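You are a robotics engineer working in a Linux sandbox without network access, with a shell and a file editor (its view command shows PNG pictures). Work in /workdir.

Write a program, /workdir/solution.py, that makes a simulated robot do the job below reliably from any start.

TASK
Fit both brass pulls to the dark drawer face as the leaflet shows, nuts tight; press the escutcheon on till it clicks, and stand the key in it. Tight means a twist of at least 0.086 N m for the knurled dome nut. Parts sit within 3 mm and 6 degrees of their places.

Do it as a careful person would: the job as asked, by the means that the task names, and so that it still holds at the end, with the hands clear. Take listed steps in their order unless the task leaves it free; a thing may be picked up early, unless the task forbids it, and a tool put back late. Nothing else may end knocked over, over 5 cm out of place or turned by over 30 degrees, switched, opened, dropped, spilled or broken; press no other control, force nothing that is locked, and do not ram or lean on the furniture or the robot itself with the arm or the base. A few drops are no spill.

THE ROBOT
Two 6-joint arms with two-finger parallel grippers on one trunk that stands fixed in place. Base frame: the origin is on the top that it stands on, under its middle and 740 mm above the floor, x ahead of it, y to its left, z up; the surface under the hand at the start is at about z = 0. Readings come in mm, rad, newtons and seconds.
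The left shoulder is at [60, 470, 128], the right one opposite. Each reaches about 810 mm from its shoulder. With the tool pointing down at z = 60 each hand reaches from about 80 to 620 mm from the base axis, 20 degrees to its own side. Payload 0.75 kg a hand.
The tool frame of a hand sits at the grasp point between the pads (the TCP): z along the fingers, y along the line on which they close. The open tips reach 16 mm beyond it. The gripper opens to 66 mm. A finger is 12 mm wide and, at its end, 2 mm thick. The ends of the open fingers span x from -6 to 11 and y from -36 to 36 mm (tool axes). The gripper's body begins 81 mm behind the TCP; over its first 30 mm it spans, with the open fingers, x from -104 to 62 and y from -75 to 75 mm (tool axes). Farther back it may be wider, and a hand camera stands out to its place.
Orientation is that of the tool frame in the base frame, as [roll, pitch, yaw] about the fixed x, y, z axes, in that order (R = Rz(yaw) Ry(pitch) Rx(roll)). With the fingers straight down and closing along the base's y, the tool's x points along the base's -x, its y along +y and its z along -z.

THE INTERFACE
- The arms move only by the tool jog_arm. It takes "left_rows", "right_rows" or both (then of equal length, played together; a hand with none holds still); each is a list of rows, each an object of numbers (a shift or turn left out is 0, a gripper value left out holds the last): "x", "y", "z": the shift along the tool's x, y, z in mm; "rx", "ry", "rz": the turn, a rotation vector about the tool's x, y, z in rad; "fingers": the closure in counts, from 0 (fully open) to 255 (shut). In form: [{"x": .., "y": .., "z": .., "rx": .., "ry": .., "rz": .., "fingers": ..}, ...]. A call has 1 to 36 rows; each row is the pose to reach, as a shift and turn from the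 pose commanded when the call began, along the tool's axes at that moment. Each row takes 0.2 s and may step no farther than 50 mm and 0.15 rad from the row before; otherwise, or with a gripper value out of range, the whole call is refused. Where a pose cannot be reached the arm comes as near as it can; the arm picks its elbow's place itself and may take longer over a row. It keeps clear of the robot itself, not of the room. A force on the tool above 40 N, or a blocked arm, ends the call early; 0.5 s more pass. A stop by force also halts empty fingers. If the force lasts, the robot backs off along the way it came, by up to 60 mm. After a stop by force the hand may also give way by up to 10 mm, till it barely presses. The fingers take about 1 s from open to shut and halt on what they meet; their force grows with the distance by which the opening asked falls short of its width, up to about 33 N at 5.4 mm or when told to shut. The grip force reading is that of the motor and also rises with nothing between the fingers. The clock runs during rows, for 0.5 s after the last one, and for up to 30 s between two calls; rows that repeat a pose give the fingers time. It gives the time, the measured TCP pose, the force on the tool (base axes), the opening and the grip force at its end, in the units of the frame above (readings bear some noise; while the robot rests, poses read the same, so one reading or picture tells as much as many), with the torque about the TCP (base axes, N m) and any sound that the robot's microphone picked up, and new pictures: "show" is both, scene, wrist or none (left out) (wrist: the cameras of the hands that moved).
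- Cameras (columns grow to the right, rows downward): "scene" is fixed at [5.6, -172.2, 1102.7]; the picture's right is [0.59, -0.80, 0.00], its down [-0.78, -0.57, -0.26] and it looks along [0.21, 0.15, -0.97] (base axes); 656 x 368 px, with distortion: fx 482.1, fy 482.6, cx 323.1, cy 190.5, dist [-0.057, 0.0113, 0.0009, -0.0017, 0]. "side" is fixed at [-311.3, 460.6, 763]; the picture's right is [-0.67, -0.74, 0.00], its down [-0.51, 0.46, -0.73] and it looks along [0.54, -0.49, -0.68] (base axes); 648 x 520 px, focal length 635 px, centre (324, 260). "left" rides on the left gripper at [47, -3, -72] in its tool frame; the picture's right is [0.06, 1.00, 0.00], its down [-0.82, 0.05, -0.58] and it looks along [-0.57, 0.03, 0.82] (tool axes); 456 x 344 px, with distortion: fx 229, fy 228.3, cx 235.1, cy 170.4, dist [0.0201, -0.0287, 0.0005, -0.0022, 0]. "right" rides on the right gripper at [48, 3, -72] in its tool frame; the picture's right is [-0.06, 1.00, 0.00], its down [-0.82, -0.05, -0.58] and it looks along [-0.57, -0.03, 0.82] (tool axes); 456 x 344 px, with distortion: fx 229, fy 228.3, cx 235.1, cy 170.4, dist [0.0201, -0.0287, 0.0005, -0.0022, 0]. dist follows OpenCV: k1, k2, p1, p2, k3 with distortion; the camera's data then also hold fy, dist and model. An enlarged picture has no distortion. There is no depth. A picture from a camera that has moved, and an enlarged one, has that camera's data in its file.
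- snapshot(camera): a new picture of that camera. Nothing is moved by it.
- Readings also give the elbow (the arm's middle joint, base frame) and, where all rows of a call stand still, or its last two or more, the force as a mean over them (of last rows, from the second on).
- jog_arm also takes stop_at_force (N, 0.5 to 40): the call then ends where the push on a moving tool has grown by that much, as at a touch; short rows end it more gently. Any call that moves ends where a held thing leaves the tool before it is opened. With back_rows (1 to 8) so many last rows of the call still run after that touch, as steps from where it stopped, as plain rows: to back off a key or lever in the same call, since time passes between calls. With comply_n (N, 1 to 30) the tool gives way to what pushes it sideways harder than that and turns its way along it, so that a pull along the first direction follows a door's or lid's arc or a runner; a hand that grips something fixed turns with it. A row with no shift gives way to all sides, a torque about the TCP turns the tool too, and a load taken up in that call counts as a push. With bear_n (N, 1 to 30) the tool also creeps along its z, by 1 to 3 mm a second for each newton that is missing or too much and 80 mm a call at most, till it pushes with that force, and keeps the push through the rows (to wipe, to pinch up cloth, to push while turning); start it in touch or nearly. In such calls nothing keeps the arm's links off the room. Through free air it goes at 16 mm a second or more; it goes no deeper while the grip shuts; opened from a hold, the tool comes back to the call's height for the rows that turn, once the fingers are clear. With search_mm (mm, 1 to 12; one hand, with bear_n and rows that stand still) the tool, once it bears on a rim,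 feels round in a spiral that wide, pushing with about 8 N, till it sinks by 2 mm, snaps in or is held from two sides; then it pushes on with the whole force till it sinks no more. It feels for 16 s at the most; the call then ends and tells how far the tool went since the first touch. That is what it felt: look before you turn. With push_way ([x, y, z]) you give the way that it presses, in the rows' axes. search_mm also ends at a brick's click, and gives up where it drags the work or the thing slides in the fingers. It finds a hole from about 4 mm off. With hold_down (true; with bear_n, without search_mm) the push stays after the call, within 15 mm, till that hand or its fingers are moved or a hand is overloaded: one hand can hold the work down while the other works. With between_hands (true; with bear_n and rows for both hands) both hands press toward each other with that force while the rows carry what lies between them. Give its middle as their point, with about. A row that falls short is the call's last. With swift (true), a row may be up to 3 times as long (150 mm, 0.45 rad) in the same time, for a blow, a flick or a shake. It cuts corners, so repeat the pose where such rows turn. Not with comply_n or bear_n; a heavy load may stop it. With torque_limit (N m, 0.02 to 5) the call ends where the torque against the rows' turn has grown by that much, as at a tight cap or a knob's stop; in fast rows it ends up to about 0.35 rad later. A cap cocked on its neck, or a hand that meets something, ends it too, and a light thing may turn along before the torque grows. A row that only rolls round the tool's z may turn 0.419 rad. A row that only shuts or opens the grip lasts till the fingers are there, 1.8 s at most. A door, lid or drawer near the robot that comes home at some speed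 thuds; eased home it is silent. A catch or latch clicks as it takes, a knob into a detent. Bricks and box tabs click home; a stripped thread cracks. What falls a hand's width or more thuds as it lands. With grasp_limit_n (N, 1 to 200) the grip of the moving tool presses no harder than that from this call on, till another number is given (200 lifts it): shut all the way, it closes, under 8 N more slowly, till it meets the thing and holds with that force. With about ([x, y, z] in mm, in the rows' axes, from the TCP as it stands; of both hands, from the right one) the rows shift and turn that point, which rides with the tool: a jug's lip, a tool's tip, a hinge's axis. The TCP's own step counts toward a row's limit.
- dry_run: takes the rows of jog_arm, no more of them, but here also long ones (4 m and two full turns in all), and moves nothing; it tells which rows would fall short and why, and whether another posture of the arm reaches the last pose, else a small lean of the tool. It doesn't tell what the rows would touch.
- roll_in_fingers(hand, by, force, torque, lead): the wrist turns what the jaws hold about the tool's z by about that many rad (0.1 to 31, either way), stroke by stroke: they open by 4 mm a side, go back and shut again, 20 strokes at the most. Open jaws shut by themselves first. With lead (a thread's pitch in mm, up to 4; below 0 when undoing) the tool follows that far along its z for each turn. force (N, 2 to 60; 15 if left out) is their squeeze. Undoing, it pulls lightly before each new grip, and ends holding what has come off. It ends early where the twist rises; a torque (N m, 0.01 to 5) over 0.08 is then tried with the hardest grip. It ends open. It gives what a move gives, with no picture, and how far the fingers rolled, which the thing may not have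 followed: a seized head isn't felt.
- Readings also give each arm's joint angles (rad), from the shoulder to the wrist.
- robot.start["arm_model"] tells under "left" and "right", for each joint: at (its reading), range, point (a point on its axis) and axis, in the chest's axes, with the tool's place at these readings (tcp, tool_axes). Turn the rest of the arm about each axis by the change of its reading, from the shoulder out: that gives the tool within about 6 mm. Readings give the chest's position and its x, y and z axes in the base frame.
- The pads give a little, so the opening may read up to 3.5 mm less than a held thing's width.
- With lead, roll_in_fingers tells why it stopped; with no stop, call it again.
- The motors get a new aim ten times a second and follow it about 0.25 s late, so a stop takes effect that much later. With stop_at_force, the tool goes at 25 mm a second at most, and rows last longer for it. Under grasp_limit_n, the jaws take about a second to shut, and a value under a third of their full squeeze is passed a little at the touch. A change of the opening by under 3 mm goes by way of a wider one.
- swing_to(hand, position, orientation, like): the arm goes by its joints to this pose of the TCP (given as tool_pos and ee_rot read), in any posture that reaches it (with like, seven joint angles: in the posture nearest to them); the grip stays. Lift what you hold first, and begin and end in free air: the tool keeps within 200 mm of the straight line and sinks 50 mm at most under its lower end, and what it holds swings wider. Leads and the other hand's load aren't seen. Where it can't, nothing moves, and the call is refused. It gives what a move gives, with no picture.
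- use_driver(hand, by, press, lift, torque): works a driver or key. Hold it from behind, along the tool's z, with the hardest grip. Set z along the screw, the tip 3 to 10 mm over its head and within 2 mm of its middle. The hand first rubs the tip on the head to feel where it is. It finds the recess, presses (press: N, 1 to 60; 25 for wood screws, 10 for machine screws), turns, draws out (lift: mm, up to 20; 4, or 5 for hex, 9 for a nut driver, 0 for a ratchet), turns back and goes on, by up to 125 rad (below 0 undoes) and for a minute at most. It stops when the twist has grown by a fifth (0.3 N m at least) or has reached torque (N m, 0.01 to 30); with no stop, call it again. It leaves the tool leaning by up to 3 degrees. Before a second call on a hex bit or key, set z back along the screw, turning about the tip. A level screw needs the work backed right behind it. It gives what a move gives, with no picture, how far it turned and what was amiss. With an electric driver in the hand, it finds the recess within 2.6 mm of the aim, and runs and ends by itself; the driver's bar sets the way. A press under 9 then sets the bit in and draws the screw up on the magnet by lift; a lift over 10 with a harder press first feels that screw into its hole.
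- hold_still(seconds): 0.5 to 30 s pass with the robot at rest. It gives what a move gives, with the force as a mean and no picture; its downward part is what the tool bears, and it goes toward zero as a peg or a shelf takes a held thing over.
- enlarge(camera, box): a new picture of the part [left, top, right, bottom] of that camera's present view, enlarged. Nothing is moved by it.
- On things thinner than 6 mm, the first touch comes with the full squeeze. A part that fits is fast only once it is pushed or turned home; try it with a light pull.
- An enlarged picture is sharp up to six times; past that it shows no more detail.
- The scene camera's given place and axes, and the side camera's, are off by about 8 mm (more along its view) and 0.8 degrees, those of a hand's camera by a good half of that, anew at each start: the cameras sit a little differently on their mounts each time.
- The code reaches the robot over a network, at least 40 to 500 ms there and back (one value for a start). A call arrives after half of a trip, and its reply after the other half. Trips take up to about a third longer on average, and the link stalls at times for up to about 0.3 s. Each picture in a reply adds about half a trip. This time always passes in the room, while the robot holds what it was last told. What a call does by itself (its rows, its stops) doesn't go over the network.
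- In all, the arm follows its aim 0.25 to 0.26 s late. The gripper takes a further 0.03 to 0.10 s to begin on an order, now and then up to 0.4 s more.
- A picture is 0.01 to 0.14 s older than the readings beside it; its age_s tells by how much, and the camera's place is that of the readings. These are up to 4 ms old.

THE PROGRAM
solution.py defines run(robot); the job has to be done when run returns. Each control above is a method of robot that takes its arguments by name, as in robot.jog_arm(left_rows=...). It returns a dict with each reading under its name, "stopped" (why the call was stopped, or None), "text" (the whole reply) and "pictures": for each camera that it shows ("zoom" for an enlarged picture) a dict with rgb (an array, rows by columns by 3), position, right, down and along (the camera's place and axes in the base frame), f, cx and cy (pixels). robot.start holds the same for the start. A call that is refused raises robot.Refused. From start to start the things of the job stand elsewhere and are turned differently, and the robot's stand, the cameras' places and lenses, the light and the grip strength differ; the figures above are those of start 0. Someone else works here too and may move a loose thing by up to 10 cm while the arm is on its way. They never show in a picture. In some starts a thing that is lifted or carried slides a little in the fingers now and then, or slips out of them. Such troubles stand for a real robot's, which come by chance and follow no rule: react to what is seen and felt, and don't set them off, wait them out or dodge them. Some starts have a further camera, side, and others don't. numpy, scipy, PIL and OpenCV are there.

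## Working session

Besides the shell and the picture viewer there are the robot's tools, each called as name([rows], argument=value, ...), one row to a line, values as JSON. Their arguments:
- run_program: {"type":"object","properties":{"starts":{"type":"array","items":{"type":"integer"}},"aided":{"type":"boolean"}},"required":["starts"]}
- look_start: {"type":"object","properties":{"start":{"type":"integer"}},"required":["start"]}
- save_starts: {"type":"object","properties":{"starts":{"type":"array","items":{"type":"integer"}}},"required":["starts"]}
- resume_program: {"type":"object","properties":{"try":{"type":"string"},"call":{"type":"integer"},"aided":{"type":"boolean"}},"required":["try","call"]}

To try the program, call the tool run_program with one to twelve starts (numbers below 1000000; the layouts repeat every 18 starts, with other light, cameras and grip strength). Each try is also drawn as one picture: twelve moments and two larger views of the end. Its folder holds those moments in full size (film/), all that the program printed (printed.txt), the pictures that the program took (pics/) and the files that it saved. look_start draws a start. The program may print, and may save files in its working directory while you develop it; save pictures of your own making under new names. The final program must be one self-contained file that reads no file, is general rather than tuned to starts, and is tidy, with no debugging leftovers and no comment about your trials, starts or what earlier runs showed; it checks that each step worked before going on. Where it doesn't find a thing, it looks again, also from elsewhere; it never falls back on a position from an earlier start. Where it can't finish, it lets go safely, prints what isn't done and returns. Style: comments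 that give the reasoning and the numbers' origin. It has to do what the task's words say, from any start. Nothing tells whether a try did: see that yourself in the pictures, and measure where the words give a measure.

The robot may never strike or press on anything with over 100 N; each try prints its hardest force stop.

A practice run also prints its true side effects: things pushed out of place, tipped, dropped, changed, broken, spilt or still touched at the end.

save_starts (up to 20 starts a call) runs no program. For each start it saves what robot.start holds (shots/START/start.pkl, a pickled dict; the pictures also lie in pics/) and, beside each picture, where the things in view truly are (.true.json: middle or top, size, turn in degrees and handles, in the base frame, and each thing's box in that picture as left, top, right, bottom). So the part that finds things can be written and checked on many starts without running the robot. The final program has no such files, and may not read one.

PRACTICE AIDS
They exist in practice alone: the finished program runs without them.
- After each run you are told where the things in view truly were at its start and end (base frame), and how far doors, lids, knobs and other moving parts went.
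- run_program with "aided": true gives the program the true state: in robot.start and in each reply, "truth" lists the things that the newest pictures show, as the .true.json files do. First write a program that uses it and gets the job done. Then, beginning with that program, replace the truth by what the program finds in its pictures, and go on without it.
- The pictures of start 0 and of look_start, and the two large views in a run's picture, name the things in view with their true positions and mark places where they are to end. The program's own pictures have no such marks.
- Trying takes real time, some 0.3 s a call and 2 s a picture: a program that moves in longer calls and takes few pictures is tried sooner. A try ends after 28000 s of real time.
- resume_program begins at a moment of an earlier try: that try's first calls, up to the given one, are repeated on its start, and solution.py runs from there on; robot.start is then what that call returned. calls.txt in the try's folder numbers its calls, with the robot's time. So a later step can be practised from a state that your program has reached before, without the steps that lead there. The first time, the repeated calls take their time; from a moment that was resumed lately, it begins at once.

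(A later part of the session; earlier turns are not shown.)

```bash
cd /workdir; cat src/40_parts.py src/50_arm.py
```

```text
# ---------------------------------------------------------------- the work
# Sizes in mm, measured in enlarged pictures. The drawer face and the parts share their
# axes when fitted: x along the row of studs, y away from the robot, z up.

FACE_HEIGHT = 36.0
FACE_HALF = np.array([175.0, 52.0])
STUD_HEIGHT = 21.0
STUD = Lathe([(0, 0), (2.4, 0), (2.4, 20.2), (1.7, STUD_HEIGHT), (0, STUD_HEIGHT)])
STUDS = np.array([(x, 4.0, 0.0) for x in (-143, -67, 67, 143)])
KEYHOLE = np.array([0.0, 12.0, 0.0])
PIN_HEIGHT = 5.5
TRAY_HEIGHT, REST_HEIGHT = 9.0, 19.0        # the trays, and the wooden rests on them


class Kind:
    """A sort of part: its shape, and the attitudes that it may be found lying in."""

    def __init__(self, name, shape, attitudes, metal="brass"):
        self.name, self.shape, self.attitudes, self.metal = name, shape, attitudes, metal
        self.round = isinstance(shape, Lathe)
        self.middle = (shape.cloud.min(0) + shape.cloud.max(0)) / 2
        self.size = 2 * np.linalg.norm(shape.cloud - self.middle, axis=1).max()

    @cached_property
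    def silhouettes(self):
        """(mm per cell, pattern per attitude) as seen from above. A pattern adds up to
        1 over a band inside the outline and to -1 over a band outside it."""
        cell = float(np.clip(self.size / 60, 0.5, 1.2))
        half = int((self.size / 2 + 4) / cell)
        x, y = np.mgrid[-half:half + 1, -half:half + 1] * cell
        rays = unit(np.stack([x, y, np.full(x.shape, -2000.0)], -1)).reshape(-1, 3)
        patterns = []
        for axes in self.attitudes:
            miss = self.shape.miss(self.middle + 2000 * axes[2], rays @ axes).reshape(x.shape)
            inside, outside = (miss < 0) & (miss > -5), (miss > 1) & (miss < 4)
            patterns.append(np.float32(inside / inside.sum() - outside / outside.sum()))
        return cell, patterns


def turned_round(count, attitude=np.eye(3)):
    return [turn(UP * 2 * np.pi * n / count) @ attitude for n in range(count)]


ON_SIDE, ON_HEAD = turn(X_AXIS * np.pi / 2), turn(X_AXIS * np.pi)

# Origin: on the underside, between the holes.
PLATE = Kind("backplate", Sheet(mirrored([
    (0, 28), (7, 25), (11, 19.6), (13, 19), (14.5, 19.5), (20.5, 23), (22, 23.2), (23, 22.3),
    (26.3, 16.5), (28, 14.8), (35, 13.2), (37, 13.2), (47, 17.4), (48.5, 17.1), (49.3, 15.8),
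    (47, 6), (52, 1), (52.2, 0), (52, -1), (46, -6), (46.7, -12.6), (46.2, -14), (45, -14.6),
    (36, -13), (31, -19), (29.7, -19.6), (28.5, -19.3), (20, -15), (14.8, -20.7),
    (13.5, -21.3), (6, -19), (0, -24)]), [ring(38, 0, 3), ring(-38, 0, 3)], 2.0), turned_round(36))

# Origin: on the underside, in the round of the keyhole.
ESCUTCHEON = Kind("escutcheon", Sheet(mirrored([
    (0, 24), (3.3, 22), (5.3, 16.8), (6.3, 16.3), (7.3, 16.7), (9.7, 19.2), (10.5, 19.2),
    (11.2, 18.6), (12.7, 13), (16.3, 11.3), (17.7, 11.3), (22.6, 14.7), (23.6, 14.3), (22.5, 5),
    (25, 0), (22, -5), (22.2, -11.6), (21.4, -12.3), (17.1, -10.8), (14.7, -15.9), (13.8, -16.3),
    (9.6, -12.6), (7, -17.4), (6.1, -17.8), (2.8, -15.8), (0, -20)]),
    [ring(16, 0, 1.7), ring(-16, 0, 1.7), ring(0, 0, 3.3), rectangle(-1.7, 1.7, -10.6, 0)], 1.6),
    turned_round(48))

# Origin: between the pivot ends, on the wire's axis. Half of it, as (x, y, radius):
HALF_BAIL = [(31.5, 0, 2), (25, 0, 2), (22.2, -1.2, 2), (21, -4, 2), (21, -9, 2), (22.5, -12, 2),
             (29.5, -18.5, 2), (31.5, -21.5, 2), (32, -24.5, 2), (31.3, -27.5, 2), (28, -33.5, 2),
             (25, -36.7, 2), (21, -38, 2), (14.5, -38, 2), (12.5, -38, 2.8), (11, -38, 2.6),
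             (6, -38, 3.6), (4, -38, 4), (0, -38, 4)]
BAIL = Kind("bail", Wire(*([(side * x, y, 0, r) for x, y, r in HALF_BAIL] for side in (-1, 1))),
            turned_round(36))

# Origin: in the middle of the underside. The collar stands on its narrow neck.
COLLAR = Kind("collar", Lathe([(0, 0), (4, 0), (4, 5.3), (9, 5.3), (9, 11.7), (8.2, 12.5), (0, 12.5)]),
              [np.eye(3), ON_HEAD] + turned_round(8, ON_SIDE))
NUT = Kind("nut", Lathe([(0, 0), (7.3, 0), (7.3, 6.3), (6.8, 7.3), (5.9, 11), (4.2, 12.8),
                         (1.8, 13.7), (0, 14)]), [np.eye(3)] + turned_round(8, ON_SIDE))

# Origin: at the shank's foot. The oval bow and the bit lie in the y-z plane.
BOW_MIDDLE = 49.0
KEY = Kind("key", Wire([(0, 11 * np.sin(a), BOW_MIDDLE + 8.4 * np.cos(a), 2.05)
                        for a in np.linspace(0, 2 * np.pi, 41)],
                       [(0, 0, BOW_MIDDLE - 8.4, 2.2), (0, 0, 2.2, 2.2)]), turned_round(24)[:12], "steel")


# ---------------------------------------------------------------- fitting parts to pictures

def refined(kind, pose, views, spread, reaches, axes=np.eye(3)):
    """The pose at which the part's outline falls on the pictures' edges.

    spread is how far it may shift (mm) and turn (rad) along the given axes; reaches
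    lists, round by round, how far from the outline edges are sought."""
    def moved(x):
        R = turn(axes @ x[3:]) @ pose.R
        return Pose(R, pose(kind.middle) + axes @ x[:3] - R @ kind.middle)

    def misfit(x):
        trial = moved(x)
        return np.concatenate([miss_of(kind.shape, trial, view.camera, rays) for view, rays in sights])

    x = np.zeros(6)
    for within in reaches:
        sights = [(view, edges_near(kind, moved(x), view, within)) for view in views]
        x, _ = robust_fit(misfit, x, spread, [within / 2, within / 4, within / 8], np.zeros(6))
    return moved(x)


def edges_near(kind, pose, view, within, most=150):
    """Rays to the edges of metal that pass near the part's outline."""
    rays = view.local_rays(view.edges(kind.metal))
    offset = view.camera.inverse()(pose(kind.middle))
    rays = rays[np.linalg.norm(np.cross(rays, offset), axis=1) < kind.size / 2 + within]
    return thinned(rays[np.abs(miss_of(kind.shape, pose, view.camera, rays)) < within], most)


def misses_round(kind, pose, view, count=90):
    """A grid of pixels in plain view round the part, and how far their rays miss it."""
    corners = view.pixels(pose(kind.shape.cloud))
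    low, high = corners.min(0), corners.max(0)
    low, high = low - 0.12 * (high - low).max(), high + 0.12 * (high - low).max()
    pixels = np.stack(np.meshgrid(*np.linspace(low, high, count).T), -1).reshape(-1, 2)
    pixels = pixels[view.sample(view.hidden, pixels)[1]]
    return pixels, miss_of(kind.shape, pose, view.camera, view.local_rays(pixels))


def agreement(kind, pose, views):
    """How well the part at that pose explains the pictures: 1 if it is all brass just
    inside its outline and none just outside, 0 if there is no telling the two apart."""
    scores = []
    for view in views:
        pixels, miss = misses_round(kind, pose, view)
        brass = view.sample(view.mask(kind.metal), pixels)[0]
        inside, outside = (miss < -0.2) & (miss > -1.6), (miss > 0.3) & (miss < 1.7)
        if min(inside.sum(), outside.sum()) > 20:
            scores.append(brass[inside].mean() - brass[outside].mean())
    return float(np.mean(scores)) if scores else 0.0


# ---------------------------------------------------------------- the arm

# Link lengths from the robot's arm model; the upper arm is cranked by CRANK rad.
UPPER_ARM, FOREARM, HAND, CRANK = 305.9, 300.0, 199.8, 0.1959
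# The model's joint ranges less 0.05 rad for offsets and lag, with the elbow up
# and the wrist bent downward. Joints are counted alike on both arms.
LOWEST = np.array([-3.0, -1.76, 0.33, -3.0, 0.15, -3.0])
HIGHEST = np.array([3.0, 1.17, 3.05, 3.0, 2.15, 3.0])
TIPS = 16.0             # the fingertips' z in the tool frame
WIDEST = 66.0


def forward(q):
    """The tool's pose as seen from the shoulder."""
    plane = turn(UP * q[0])
    upper, fore = q[1] + CRANK, q[1] + q[2]
    wrist = plane @ (UPPER_ARM * np.sin(upper) + FOREARM * np.sin(fore), 0,
                     UPPER_ARM * np.cos(upper) + FOREARM * np.cos(fore))
    axes = plane @ turn(Y_AXIS * fore) @ turn(UP * q[3]) @ turn(Y_AXIS * q[4]) @ turn(UP * q[5])
    return Pose(axes, wrist + HAND * axes[:, 2])


def backward(pose):
    """The joints for such a pose; if it is too far, the arm points at it, all but straight."""
    wrist = pose.p - HAND * pose.R[:, 2]
    bend = np.arccos(np.clip((wrist @ wrist - UPPER_ARM ** 2 - FOREARM ** 2)
                             / (2 * UPPER_ARM * FOREARM), -1, np.cos(0.13)))
    upper = (np.arctan2(length(wrist[:2]), wrist[2])
             - np.arctan2(FOREARM * np.sin(bend), UPPER_ARM + FOREARM * np.cos(bend)))
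    waist = np.arctan2(wrist[1], wrist[0])
    rest = (turn(UP * waist) @ turn(Y_AXIS * (upper + bend))).T @ pose.R
    return np.array([waist, upper - CRANK, bend + CRANK, np.arctan2(rest[1, 2], rest[0, 2]),
                     np.arccos(np.clip(rest[2, 2], -1, 1)), np.arctan2(rest[2, 1], -rest[2, 0])])


def lag(q, way):
    """By how much the soft joints rest beyond their command, when last moved that way.

    Weight makes shoulder and elbow sag, and friction holds every joint back; the
    figures are in rad, fitted to where the arm comes to rest in many postures."""
    shoulder = 0.016 * np.sin(q[1] + CRANK) + 0.010 * np.sin(q[1] + q[2])
    return (np.array([0, shoulder, 0.011 * np.sin(q[1] + q[2]), 0, 0, 0])
            - way * np.array([0.0045, 0.0025 + 0.56 * abs(shoulder), 0.009, 0.002, 0.002, 0.006]))


def given_camera(picture):
    return Pose(orthonormal(np.c_[picture["right"], picture["down"], picture["along"]]), picture["position"])


def finger_rim(gap, side, height=30.0):
    """A finger's outline as the hand's camera sees it, in the tool frame.

    It runs down the inner far edge, along the 10 mm tip and up the outer near
    edge; the slopes were fitted to enlarged pictures of the fingers."""
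    y = gap / 2
    return np.array([(-1.8 - 0.355 * height, y + 0.096 * height, TIPS - height),
                     (-1.8, y, TIPS), (8.2, y, TIPS), (8.2, y + 1.5, TIPS),
                     (8.2 + 0.187 * height, y + 1.5 + 0.47 * height, TIPS - height)]) * (1, side, 1)


class Arm:
    """One arm: where it truly is, and how to get it to a pose in spite of its soft joints."""

    def __init__(self, robot, name):
        self.robot, self.name = robot, name
        start = robot.start
        self.shoulder = np.add(start["chest position"], start["arm_model"][name]["point"][1])
        self.side = np.sign(self.shoulder[1])
        self.offsets = np.zeros(6)          # true joint angles less those read
        self.base = Pose(p=self.shoulder)   # where the shoulder truly is
        self.learned = np.zeros((2, 6))     # further lag, moving backward and forward
        self.bias = np.zeros(3)             # of the position reading, against the pictures' data
        self.balance = np.ones(3)           # gains that undo the camera's colour cast
        self.heard = ""                     # the sounds since they were last cleared
        self.load = np.zeros((0, 3))        # points of what it holds, in the tool frame
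        self.read(start)
        self.aim = self.q - lag(self.q, 0)  # the joints' command
        # Where the readings put the camera on the hand (the place is their mean over
        # many turns of the wrist), and where it truly sits.
        picture = start["pictures"][name]
        self.given_mount = Pose(self.tool.R.T @ given_camera(picture).R, (47.5, -2.85 * self.side, -71.7))
        self.mount = self.given_mount
        self.whole = View(picture, None)    # for its lens

    # -- where it is

    def read(self, reply):
        """The pose reads finer than the joints do, so the joints are taken from it."""
        self.reply = reply
        axes = Rotation.from_euler("xyz", reply[self.name + "_ee_rot"]).as_matrix()
        self.q = backward(Pose(axes, reply[self.name + "_tool_pos"] + self.bias - self.shoulder))
        self.gap = reply[self.name + "_finger_gap"]
        self.heard += " ".join(line for line in reply["text"].splitlines() if line.startswith("heard"))

    def tool_at(self, q):
        return self.base @ forward(q + self.offsets)

    @property
    def tool(self):
        return self.tool_at(self.q)

    def solve(self, pose):
        q = backward(self.base.inverse() @ pose) - self.offsets
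        q[5] = wrap(q[5])
        return q

    def reaches(self, pose):
        q = self.solve(pose)
        return bool(np.all((q > LOWEST) & (q < HIGHEST)))

    # -- what it sees

    def look(self, point=None, size=0.0):
        """A picture from the hand; given a point, enlarged to about size mm round it."""
        if point is None:
            picture = self.robot.snapshot(camera=self.name)["pictures"][self.name]
        else:
            local = self.tool.inverse()(point)
            half = self.whole.lens[0, 0] * size / length(local - self.mount.p) / 2
            half = np.clip(half / self.whole.size[1], 1 / 12, 1 / 2) * self.whole.size
            centre = np.clip(self.whole.pixels(local, self.mount), half, self.whole.size - half)
            box = np.r_[centre - half, centre + half].tolist()
            picture = self.robot.enlarge(camera=self.name, box=box)["pictures"]["zoom"]
        # The picture's own data are later and steadier than the last reading.
        tool = given_camera(picture) @ self.given_mount.inverse()
        self.bias += 0.25 * np.clip(tool.p - self.reply[self.name + "_tool_pos"] - self.bias, -1, 1)
        self.q = backward(tool.moved(-self.shoulder))
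        view = View(picture, self.tool @ self.mount, self.q, self.balance)
        self.hide_fingers(view, self.gap)
        return view

    def hide_fingers(self, view, gap):
        """Marks the pixels behind the fingers and their carriages."""
        mask = np.zeros(view.hidden.shape, np.uint8)
        for side in (-1, 1):
            rim = np.r_[finger_rim(gap, side, 75)[:-1], finger_rim(gap, side, 46)[-1:]]
            rim = np.r_[rim, rim[[-1, 0]] + (0, 90 * side, 0)]
            rim = np.concatenate([np.linspace(a, b, 8) for a, b in zip(rim, np.roll(rim, -1, 0))])
            cv2.fillPoly(mask, [np.int32(np.rint(view.pixels(rim, self.mount)))], 1)
        view.hidden = grown(mask, 1 + view.zoom)

    # -- how it moves

    def jog(self, rows, aim, **options):
        """Plays rows that end at the joint command aim."""
        self.read(self.robot.jog_arm(**{self.name + "_rows": rows}, **options))
        self.aim = aim
        if self.reply["stopped"]:
            self.aim = self.q           # a stop makes the measured pose the command
            raise Trouble(f"the {self.name} arm stopped: {self.reply['stopped']}")

    def send(self, aims, **fingers):
        """Plays joint commands as rows, which count from the pose commanded before."""
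        while len(aims):
            back, rows = forward(self.aim).inverse(), []
            for aim in aims[:36]:
                step = back @ forward(aim)
                rows.append(dict(zip(("x", "y", "z", "rx", "ry", "rz"),
                                     np.r_[step.p, turn_of(step.R)].tolist()), **fingers))
                if length(turn_of(step.R)) > 2.9:       # beyond half a turn the vector flips
                    break
            self.jog(rows, aims[len(rows) - 1])
            aims = aims[len(rows):]

    def roll(self, angle, step=0.4, **options):
        """Turns the last joint alone; positive is clockwise with the fingers down."""
        rows = [{"rz": float(a)} for a in np.linspace(0, angle, int(np.ceil(abs(angle) / step)) + 1)[1:]]
        self.jog(rows + rows[-1:], self.aim + angle * np.eye(6)[5], **options)

    def aim_for(self, q, way):
        """The command that brings the joints to q, each moving its way (-1, 0 or 1)."""
        return q - lag(q, way) - ((1 - way) * self.learned[0] + (1 + way) * self.learned[1]) / 2

    def follow(self, path, rest=2, learn=False):
        """Moves through joint angles; a joint that need not move is left unloaded.

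        The arm needs about a second to come to rest, so rest rows repeat the end.
        With learn, what it then still lacks is added to later commands."""
        aims, before = [self.aim], self.q
        for q in path:
            way = np.sign(q - before) * (np.abs(q - before) > 0.0004)
            aim = self.aim_for(q, way)
            step = forward(aims[-1]).inverse() @ forward(aim)
            # A row may go 50 mm and 0.15 rad.
            parts = int(max(length(step.p) / 46, length(turn_of(step.R)) / 0.14,
                            np.abs(aim - aims[-1]).max() / 0.2)) + 1
            aims.extend(np.linspace(aims[-1], aim, parts + 1)[1:])
            before = q
        self.send(aims[1:] + aims[-1:] * rest)
        if learn:
            self.learned += 0.6 * np.clip(self.q - before, -0.008, 0.008) * (way == [[-1], [1]])
            self.learned = np.clip(self.learned, -0.015, 0.015)

    def line(self, start, pose, step=36.0):
        """Joint angles from joints start to the pose, eased at both ends.

        The tool keeps evenly to its height and to its distance from the shoulder, so
        it neither dips on the way nor cuts in close to the arm's own foot."""
        end = np.clip(self.solve(pose), LOWEST, HIGHEST)
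        ends = [self.tool_at(q).p - self.shoulder for q in (start, end)]
        first, last = (np.array([length(p[:2]), np.arctan2(p[1], p[0]), p[2]]) for p in ends)
        turns = np.abs(end - start)
        count = max(length(ends[1] - ends[0]) / step,
                    (turns[0] + turns[3:].max()) / 0.13 if turns[3:].max() > 0.3 else 0)
        speeds = np.minimum(np.arange(1, int(count) + 2 + (count > 1)), 2.0)
        speeds = np.minimum(speeds, speeds[::-1])
        path = []
        for part in np.cumsum(speeds) / speeds.sum():
            # Turning as the joints would keeps the wrist's roll within its range.
            even = start + (end - start) * part
            radius, heading, height = first + (last - first) * part
            place = self.shoulder + (radius * np.cos(heading), radius * np.sin(heading), height)
            q = self.solve(Pose(self.tool_at(even).R, place))
            path.append(np.clip(even + wrap(q - even), LOWEST, HIGHEST))
        return path

    def path_through(self, poses, step=36.0):
        path = [self.q]
        for pose in poses:
            path += self.line(path[-1], pose, step)
        return path[1:]

    def move(self, *poses, step=36.0, rest=2):
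        self.follow(self.path_through(poses, step), rest)

    def anchor(self):
        """Makes the command known exactly, by giving one afresh. Only in free air."""
        self.aim = self.aim_for(self.q, np.zeros(6))
        pose = forward(self.aim).moved(self.shoulder)
        self.read(self.robot.swing_to(
            hand=self.name, like=list(self.reply[self.name + "_joint angles"]), position=pose.p.tolist(),
            orientation=Rotation.from_matrix(pose.R).as_euler("xyz").tolist()))

    def levers(self, q, point):
        """How a point that rides with the tool moves with each of the three big joints."""
        here = self.tool_at(q)(point)
        return np.array([(self.tool_at(q + 1e-4 * e)(point) - here) / 1e-4 for e in np.eye(6)[:3]]).T

    def pinned(self, pose, point, slack=0.012):
        """Joints that put a point (tool axes) where the pose has it.

        The wrist joints stick and then jump by 0.008 rad, or 1.6 mm at the fingers.
        Those that are nearly right stay as they are and the big joints make up for them."""
        q = self.solve(pose)
        q[3:] = np.where(np.abs(q - self.q)[3:] < slack, self.q[3:], q[3:])
        for _ in range(2):
            q[:3] += np.linalg.solve(self.levers(q, point), pose(point) - self.tool_at(q)(point))
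        return q

    def settle(self, pose, point, above, within=0.4, tries=9):
        """Holds a point above where the pose has it, so that the shoulder alone, in
        lowering it, takes it there. Gives the mm by which it would still miss."""
        for attempt in range(tries + 1):
            goal = self.pinned(pose, point)
            levers = self.levers(goal, point)
            down = levers[:, 1] / -levers[2, 1]
            error = self.tool(point) - pose(point)
            miss = error + down * error[2]
            turned = np.abs(goal - self.q)[3:].max() > 0
            if attempt == tries or (length(miss) < within and abs(error[2] - above) < 1.5 and not turned):
                return length(miss)
            goal[1] += above / levers[2, 1]
            # Waist and elbow move in steps too: one that is good enough is left alone.
            sideways = levers[:2] + np.outer(down[:2], levers[2])
            good = np.abs(goal - self.q)[:3] * np.linalg.norm(sideways, axis=0) < 0.7 * within
            good[1] = abs(error[2] - above) < 1 and good[2]
            goal[:3] = np.where(good & ~turned, self.q[:3], goal[:3])
            self.follow([goal], rest=3, learn=True)

    def sink(self, depth, point):
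        """Lowers a point by the shoulder alone. What it meets holds it back at little force."""
        goal = self.q.copy()
        goal[1] -= depth / self.levers(goal, point)[2, 1]
        self.follow(np.linspace(self.q, goal, 2 + int(abs(depth) / 3))[1:])

    def grip(self, gap):
        """Opens or shuts the fingers to about that gap; the counts are from trials in air."""
        counts = np.interp(gap, (0, 9.9, 21.9, 34.8, 50.7, WIDEST), (255, 215, 170, 120, 60, 0))
        self.send([self.aim] * 2, fingers=int(counts))
```

```bash
cd /workdir; cat src/55_room.py src/60_calibration.py
```

```text
# ---------------------------------------------------------------- the room

def hand_points():
    """The gripper's body as the interface gives it, and its camera, in the tool frame."""
    xs, ys = np.linspace(-104, 62, 5), np.linspace(-75, 75, 5)
    return np.array([(x, y, -81) for x in xs for y in ys]
                    + [(x, y, -135) for x in xs[::2] for y in ys[::2]]
                    + [(64, y, -60) for y in (-21, 21)])


def finger_points(gap, heights=(0, 6, 12, 20, 30, 45, 65)):
    """Points on both fingers, with a millimetre to spare at the edges (see finger_rim)."""
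    return np.array([(x, side * y, TIPS - h) for h in heights for side in (-1, 1)
                     for x in np.linspace(-2.8 - 0.355 * h, 9.2 + 0.187 * h, 3)
                     for y in (gap / 2, gap / 2 + 2 + 0.47 * h)])


HAND_POINTS = hand_points()
TALL = 2000.0


class Room:
    """What stands on the bench, as heights on a grid, and the ways round it.

    There are two maps: close, true to size, for the fingers at work; and wide, with
    everything 22 mm broader, for the rest of the arm and for travelling."""

    CELL, LOW = 2.5, np.array([-300.0, -900.0])

    def __init__(self, arms):
        self.x, self.y = np.mgrid[self.LOW[0]:850:self.CELL, self.LOW[1]:900:self.CELL]
        self.cells = np.stack([self.x, self.y, 0 * self.x], -1)
        # The camera mast at the origin and the arms' feet, with 12 mm more for the mast.
        self.robot = np.maximum(self.disc((0, 0), 37, TALL), self.disc((0, 0), 50, 80))
        for arm in arms:
            self.robot = np.max([self.robot, self.disc(arm.shoulder, 102, 30),
                                 self.disc(arm.shoulder, 70, 170)], axis=0)
        self.close = self.robot
        self.wide = self.spread(self.robot, 22)

    def disc(self, centre, radius, height):
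        return height * (np.hypot(self.x - centre[0], self.y - centre[1]) < radius)

    def spread(self, heights, by):
        size = 2 * round(by / self.CELL) + 1
        return cv2.dilate(np.float32(heights), cv2.getStructuringElement(cv2.MORPH_ELLIPSE, (size, size)))

    def at(self, grid, points):
        index = np.rint((np.asarray(points)[..., :2] - self.LOW) / self.CELL).astype(int)
        index = np.clip(index, 0, np.array(grid.shape) - 1)
        return grid[index[..., 0], index[..., 1]]

    def chart(self, views, face):
        """Maps the bench from the survey's pictures."""
        counts = np.zeros((4,) + self.x.shape)
        for view in views:
            paper = view.grey & (view.light > 0.7 * np.percentile(view.light, 80))
            layers = np.stack([np.ones_like(paper), view.bench, paper, view.warm > 0.17], -1)
            values, plain = view.sample(layers, view.pixels(self.cells))
            counts += np.moveaxis(values, -1, 0) * plain
        seen, bench, paper, wood = counts
        x, y = np.moveaxis(face.inverse()(self.cells)[..., :2], -1, 0)
        # The bench stands in a corner: walls run along its right end and its back.
        walls = (x > 690 - 10) | (y > 430 - 10)
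        self.bare = closed(bench > 0, 11) & ~walls & (self.robot == 0) & (self.x > -30) & (x > -670)
        board = (np.abs(x) < FACE_HALF[0] + 1) & (np.abs(y) < FACE_HALF[1] + 1)
        clamps = (np.abs(np.abs(x) - 130) < 22) & (np.abs(y) < 79)
        self.bare &= ~board & ~clamps
        self.leaflet = self.slope((bench == 0) & (paper > 0.4 * seen) & (y > 60) & ~walls)
        self.fixed = np.max([self.robot, TALL * walls, FACE_HEIGHT * (board | clamps), self.leaflet]
                            + [self.disc(face(stud), 10, FACE_HEIGHT + 29) for stud in STUDS], axis=0)
        # Where a loose part may lie: on the bench or a tray, within reach.
        self.open = (self.fixed == 0) & (self.x > -30) & (self.x < 600) & (x > -670)
        # Trays with their rests, and the things lying at the back, stay under 28 mm.
        self.low = np.maximum(28.0 * ((bench == 0) & (seen > 0) & ~self.bare & (self.x > 100)),
                              self.spread(self.leaflet, 15))

    def slope(self, paper):
        """The leaflet's heights: from its front edge it leans back at 54 degrees, up to 265 mm."""
        found = patches(opened(closed(paper, 9), 7), 2000)
        if not found:
            raise Trouble("the leaflet is not in view, so the way round it is unknown")
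        mask = np.zeros(paper.shape, np.uint8)
        cv2.fillConvexPoly(mask, cv2.convexHull(np.int32(max(found, key=len))), 1)
        mask = grown(mask, 2)
        behind = np.cumsum(np.maximum.accumulate(mask, axis=0), axis=0) * self.CELL
        return np.minimum(behind * 1.38, 275) * (behind < 260)

    def furnish(self, loose):
        """Makes both maps; loose lists the (place, radius, height) of movable things."""
        close, wide = self.fixed, self.low
        free = self.bare
        for place, radius, height in loose:
            disc = self.disc(place, radius, height)
            wide, free = np.maximum(wide, disc), free & (disc == 0)
            if height > 45:
                close = np.maximum(close, disc)
        self.close, self.wide = close, self.spread(np.maximum(close, wide), 22)
        self.space = cv2.distanceTransform(free.astype(np.uint8), cv2.DIST_L2, 5) * self.CELL

    # -- how much room there is, in mm of height

    def over(self, grid, points):
        return float(np.min(points[:, 2] - self.at(grid, points)))

    def arm_margin(self, arm, q):
        """For the hand's body, the forearm and the top of the upper arm (each 100 mm thick)."""
        tool = arm.tool_at(q)
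        plane = turn(UP * q[0])
        knuckle = arm.shoulder + plane @ (300 * np.sin(q[1]), 0, 300 * np.cos(q[1]))
        axis = np.linspace(knuckle, tool.p - HAND * tool.R[:, 2], 7)
        rim = np.c_[ring(0, 0, 30, 4), np.full(4, -50)] @ plane.T
        return self.over(self.wide, np.r_[tool(HAND_POINTS), (axis[:, None] + rim).reshape(-1, 3)])

    def travel_margin(self, arm, q):
        points = arm.tool_at(q)(np.r_[finger_points(arm.gap, (0, 30, 65)), arm.load])
        return min(self.arm_margin(arm, q), self.over(self.wide, points))

    def admits(self, arm, pose):
        """Whether the arm can stand at the pose with its fingers in free air."""
        return arm.reaches(pose) and self.travel_margin(arm, arm.solve(pose)) > 8

    def fingers_fit(self, tool, gaps):
        """Whether the fingers keep off the fixed things, on the way down and as they shut."""
        points = tool(np.concatenate([finger_points(gap) for gap in gaps]))
        heights = self.at(self.close, points)
        return bool(np.all((heights == 0) | (points[:, 2] > heights - 2)))

    def in_sight(self, eye, points, grid):
        steps = np.linspace(points, np.broadcast_to(eye, np.shape(points)), 60)[1:]
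        return np.all(steps[..., 2] > self.at(grid, steps), axis=0)

    # -- getting about

    def perch(self, arm, pose):
        """The pose raised as little as will put it in free air."""
        for height in range(0, 120, 12):
            if self.travel_margin(arm, np.clip(arm.solve(pose.raised(height)), LOWEST, HIGHEST)) > 18:
                return pose.raised(height)
        return pose.raised(40)

    def go(self, arm, pose, rest=2):
        """Takes the arm to a pose: straight up into free air, across, and straight down."""
        start, end = self.perch(arm, arm.tool), self.perch(arm, pose)
        first, last = (np.clip(arm.solve(p), LOWEST, HIGHEST) for p in (start, end))
        wanted = min(18, self.travel_margin(arm, first), self.travel_margin(arm, last)) - 3
        routes = [[]] + [[aloft(arm, start, height, radii), aloft(arm, end, height, radii)]
                         for height in (125, 175, 235) for radii in ((0, 900), (320, 500), (320, 380))]
        best = (-np.inf, [])
        for route in routes:
            path = [first]
            for point in route + [end]:
                path += arm.line(path[-1], point)
            best = max(best, (min(self.travel_margin(arm, q) for q in path), route), key=lambda b: b[0])
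            if best[0] >= wanted:
                break
        if best[0] < min(wanted, 3):
            raise Trouble(f"there is no clear way for the {arm.name} arm")
        poses, before = [], arm.tool
        for point in [start] + best[1] + [end, pose]:
            if length(point.p - before.p) + 100 * length(turn_of(point.R @ before.R.T)) > 0.5:
                poses.append(point)
            before = point
        arm.move(*(poses or [pose]), rest=rest)


def aloft(arm, pose, height, radii):
    """The pose at no less than that height, and within the given distances of the shoulder."""
    out = (pose.p - arm.shoulder)[:2]
    place = arm.shoulder[:2] + unit(out) * np.clip(length(out), *radii)
    return Pose(pose.R, (*place, max(pose.p[2], height)))


def hand_axes(yaw, tilt):
    """Fingers down, tipped toward the camera's side by tilt, then turned about the upright."""
    return turn(UP * yaw) @ turn(Y_AXIS * tilt) @ DOWN


def fanned(arm, heading, radius, height, tilt):
    """A pose in the arm's own plane; degrees, with the heading counted toward the other arm."""
    yaw = -arm.side * np.radians(heading)
    place = arm.shoulder[:2] + radius * np.array([np.cos(yaw), np.sin(yaw)])
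    return Pose(hand_axes(yaw, np.radians(tilt)), (*place, height))


def sighting_pose(arm, point, yaw, tilt, distance):
    """The tool's pose that shows a point just beyond the fingertips, 15 degrees off their line."""
    axes = hand_axes(yaw, tilt)
    return Pose(axes, point - axes @ (arm.mount.p + distance * np.array([-0.257, 0, 0.966])))


def viewpoints(room, arm, point, size, tilt_wanted=0.1):
    """Two poses 70 mm apart from which the arm sees a thing well, or None."""
    rim = point + np.c_[ring(0, 0, 0.4 * size, 8), np.zeros(8)]
    options = []
    for tilt, yaw, distance in product((0, 0.25, -0.25, 0.5, -0.5, 0.75), AROUND, (170, 215)):
        middle = sighting_pose(arm, point, yaw, tilt, distance)
        if arm.reaches(middle):
            poses = [middle @ Pose(p=Y_AXIS * side) for side in (-35, 35)]
            hidden = 1 - np.mean([room.in_sight(pose(arm.mount.p), rim, room.fixed) for pose in poses])
            options.append((2 * abs(tilt - tilt_wanted) + 0.1 * abs(arm.solve(middle)[5])
                            + 4 * hidden + distance / 100 + 0.2 * DICE.random(), poses))
    for _, poses in sorted(options, key=lambda option: option[0]):
        if all(room.admits(arm, pose) for pose in poses):
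            return sorted(poses, key=lambda pose: length(pose.p - arm.tool.p))
    return None


# ---------------------------------------------------------------- calibration
# The hand truly lies several degrees from where it is read, because each joint's zero
# and the camera's mount are a little off. Those errors stay the same during the job, so
# they are fitted once: the mount to the fingers' outline, the rest to the drawer face.

def finger_edges(views):
    """Outline of the open fingers. They are all that stays dark in every picture."""
    light = np.max([view.light for view in views], axis=0)
    bare = copy.copy(views[0])
    bare.hidden = np.zeros_like(bare.hidden)
    dark = opened(light < 0.52 * np.median(light[:100]), 3)
    return bare.outline(dark, image=light)


def finger_misfit(arm, edges, mount):
    """Pixels by which the edges near the tips miss the fingers' known outline."""
    right = edges[:, 0] > arm.whole.lens[0, 2]
    rims = [arm.whole.pixels(finger_rim(WIDEST, side), mount) for side in (-1, 1)]
    return np.where(right, line_distance(edges, rims[1]), line_distance(edges, rims[0]))


def fit_mount(arm, views):
    """Sets the camera's mount from the fingers alone; gives the edges that it used."""
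    edges = finger_edges(views)
    tips = arm.whole.pixels([(3, -WIDEST / 2, TIPS), (3, WIDEST / 2, TIPS)], arm.mount)
    edges = edges[np.linalg.norm(edges[:, None] - tips, axis=2).min(1) < 55]
    if len(edges) < 100:
        raise Trouble(f"the {arm.name} camera does not show its fingers")
    x, _ = robust_fit(lambda x: finger_misfit(arm, edges, arm.mount.moved(x[:3], x[3:])),
                      np.zeros(6), [6] * 3 + [0.012] * 3, [20, 12, 8, 5, 3, 2, 1, 1, 0.5, 0.5])
    arm.mount = arm.mount.moved(x[:3], x[3:])
    for view in views:
        view.camera = arm.tool_at(view.joints) @ arm.mount
        arm.hide_fingers(view, WIDEST)
    return edges


def balance_colours(arm, views):
    """Sets the camera's colour gains so that the bench, the bluest thing on it, always reads alike."""
    grid = np.stack(np.meshgrid(np.arange(-20, 700, 10.0), np.arange(-550, 551, 10.0), [0.0]), -1)
    colours = np.concatenate([rgb[plain] for rgb, plain in
                              (view.sample(view.rgb, view.pixels(grid)) for view in views)])
    colours = colours[colours.mean(1) > 70]
    colours = colours / colours[:, 1:2]
    blue = colours[:, 2] - colours[:, 0]
    arm.balance = (0.91, 1, 1.1) / np.median(colours[blue > np.median(blue)], axis=0)
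    for view in views:
        view.sort_colours(arm.balance)


def face_patch(view):
    """The drawer face's pixels. Its drawings on the leaflet are far smaller."""
    mask = np.zeros(view.red.shape, np.uint8)
    for patch in patches(opened(view.red & ~view.hidden, 3), 900):
        ground = view.ground(patch, FACE_HEIGHT)
        depth = (ground - view.camera.p) @ view.camera.R[:, 2]
        area = np.sum(depth ** 3) / view.lens[0, 0] ** 2 / (view.camera.p[2] - FACE_HEIGHT)
        if area > 7000 and np.median(ground[:, 0]) < 450:
            cv2.fillConvexPoly(mask, cv2.convexHull(np.int32(patch)), 1)
    return mask > 0


def rough_face(views):
    """The drawer face's pose to within a few centimetres."""
    points = [view.ground(np.argwhere(face_patch(view))[::20, ::-1], FACE_HEIGHT) for view in views]
    if sum(map(len, points)) < 200:
        raise Trouble("the drawer face is not in view")
    cells = np.unique(np.concatenate(points)[:, :2] // 8, axis=0) * 8 + 4
    along = np.linalg.eigh(np.cov(cells.T))[1][:, 1]
    along *= -np.sign(along[1])
    return level(*cells.mean(0), FACE_HEIGHT, np.arctan2(along[1], along[0]))


def face_edges(view, face, reach):
    """Pixels on those top edges of the face that stand out against what lies below."""
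    corners = rectangle(-FACE_HALF[0], FACE_HALF[0], -FACE_HALF[1], FACE_HALF[1])
    eye, found = face.inverse()(view.camera.p)[:2], []
    for a, b in zip(corners, np.roll(corners, -1, 0)):
        outward = unit((b[1] - a[1], a[0] - b[0]))
        if (eye - a) @ outward > -5:
            continue
        flat = np.linspace(a, b, int(length(b - a) / 4))[1:-1]
        here, ahead = (view.pixels(face(np.c_[p, np.zeros(len(p))])) for p in (flat, flat + unit(b - a)))
        normals = unit(ahead - here)[:, ::-1] * (-1, 1)
        inner, plain = view.sample(view.red, here - (reach + 2) * normals)
        points, good = view.sharpen(here[inner & plain], normals[inner & plain], reach)
        found.append(points[good])
    return np.concatenate(found) if found else np.zeros((0, 2))


def face_miss(face, camera, rays):
    seen = face.inverse() @ camera
    beyond = np.abs(np.concatenate(crossing(seen.p, rays @ seen.R.T, [0.0]), axis=1)) - FACE_HALF
    return beyond.max(1)


TILT = 0.01


def calibrate(arms, views, fingers, face, rounds):
    """Fits joint offsets, mounts and the face's pose to the arms' views; gives the pose.

    rounds lists how far, in pixels, edges are sought from where they are expected;
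    with None the face's whole coloured patch is used."""
    own_spread = [0.03] * 3 + [0.06, 0.04, 0.04] + [3] * 3 + [0.012] * 3 + [6, 6, 3] + [TILT] * 2
    spread = np.r_[[30, 30, 0.1], own_spread * 2]
    mounts = [arm.mount for arm in arms]
    x = np.r_[face.p[:2], face.yaw, *(np.r_[arm.offsets, np.zeros(6), arm.base.p - arm.shoulder,
                                            turn_of(arm.base.R)[:2]] for arm in arms)]
    centre = np.r_[x[:3], np.zeros(len(x) - 3)]

    def apply(x):
        for arm, mount, own in zip(arms, mounts, x[3:].reshape(2, -1)):
            arm.offsets, arm.mount = own[:6], mount.moved(own[6:9], own[9:12])
            arm.base = Pose(p=arm.shoulder).moved(own[12:15], (*own[15:], 0))
        return level(x[0], x[1], FACE_HEIGHT, x[2])

    def sights(view, face, reach):
        """(rays, stud or None for the face's edge) for what a view shows."""
        if reach is None:
            return [(view.local_rays(thinned(view.outline(face_patch(view), 1), 60)), None)] * (view.zoom < 1.2)
        found = [(view.local_rays(face_edges(view, face, round(reach * view.zoom))), None)]
        for stud in (face.moved(face.R @ at) for at in STUDS):
            if length(stud.p - view.camera.p) < 300:
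                rays = view.local_rays(view.edges("brass"))
                found.append((thinned(rays[np.abs(miss_of(STUD, stud, view.camera, rays)) < reach / 2], 40), stud))
        return [(rays, stud and face.inverse()(stud.p)) for rays, stud in found]

    def arm_misfit(n, face):
        arm, misses = arms[n], []
        for view, seen in zip(views[arm], shown[n]):
            camera = arm.tool_at(view.joints) @ arm.mount
            for rays, stud in seen:
                miss = (face_miss(face, camera, rays) if stud is None
                        else miss_of(STUD, Pose(p=face(stud)), camera, rays))
                # As an angle, in pixels, so that far views count for less.
                misses.append(miss * 229 * np.abs(rays @ camera.R[2]) / (camera.p[2] - FACE_HEIGHT))
        return np.concatenate(misses + [finger_misfit(arm, fingers[arm], arm.mount)])

    def misfit(x):
        face = apply(x)
        keys = [x[:3].tobytes() + own.tobytes() for own in x[3:].reshape(2, -1)]
        for n, key in enumerate(keys):
            if (n, key) not in known:
                known[n, key] = arm_misfit(n, face)
        return np.concatenate([known[n, key] for n, key in enumerate(keys)])

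    for reach in rounds:
        known = {}
        shown = [[[s for s in sights(view, face, reach) if len(s[0])] for view in views[arm]] for arm in arms]
        scales = [20, 12, 8, 5, 3, 2] if reach is None else [reach / 2, reach / 4, reach / 8]
        x, misses = robust_fit(misfit, x, spread, scales, centre)
        face = apply(x)
        for arm in arms:
            for view in views[arm]:
                view.camera = arm.tool_at(view.joints) @ arm.mount
    return face, float(np.median(np.abs(misses)))
```

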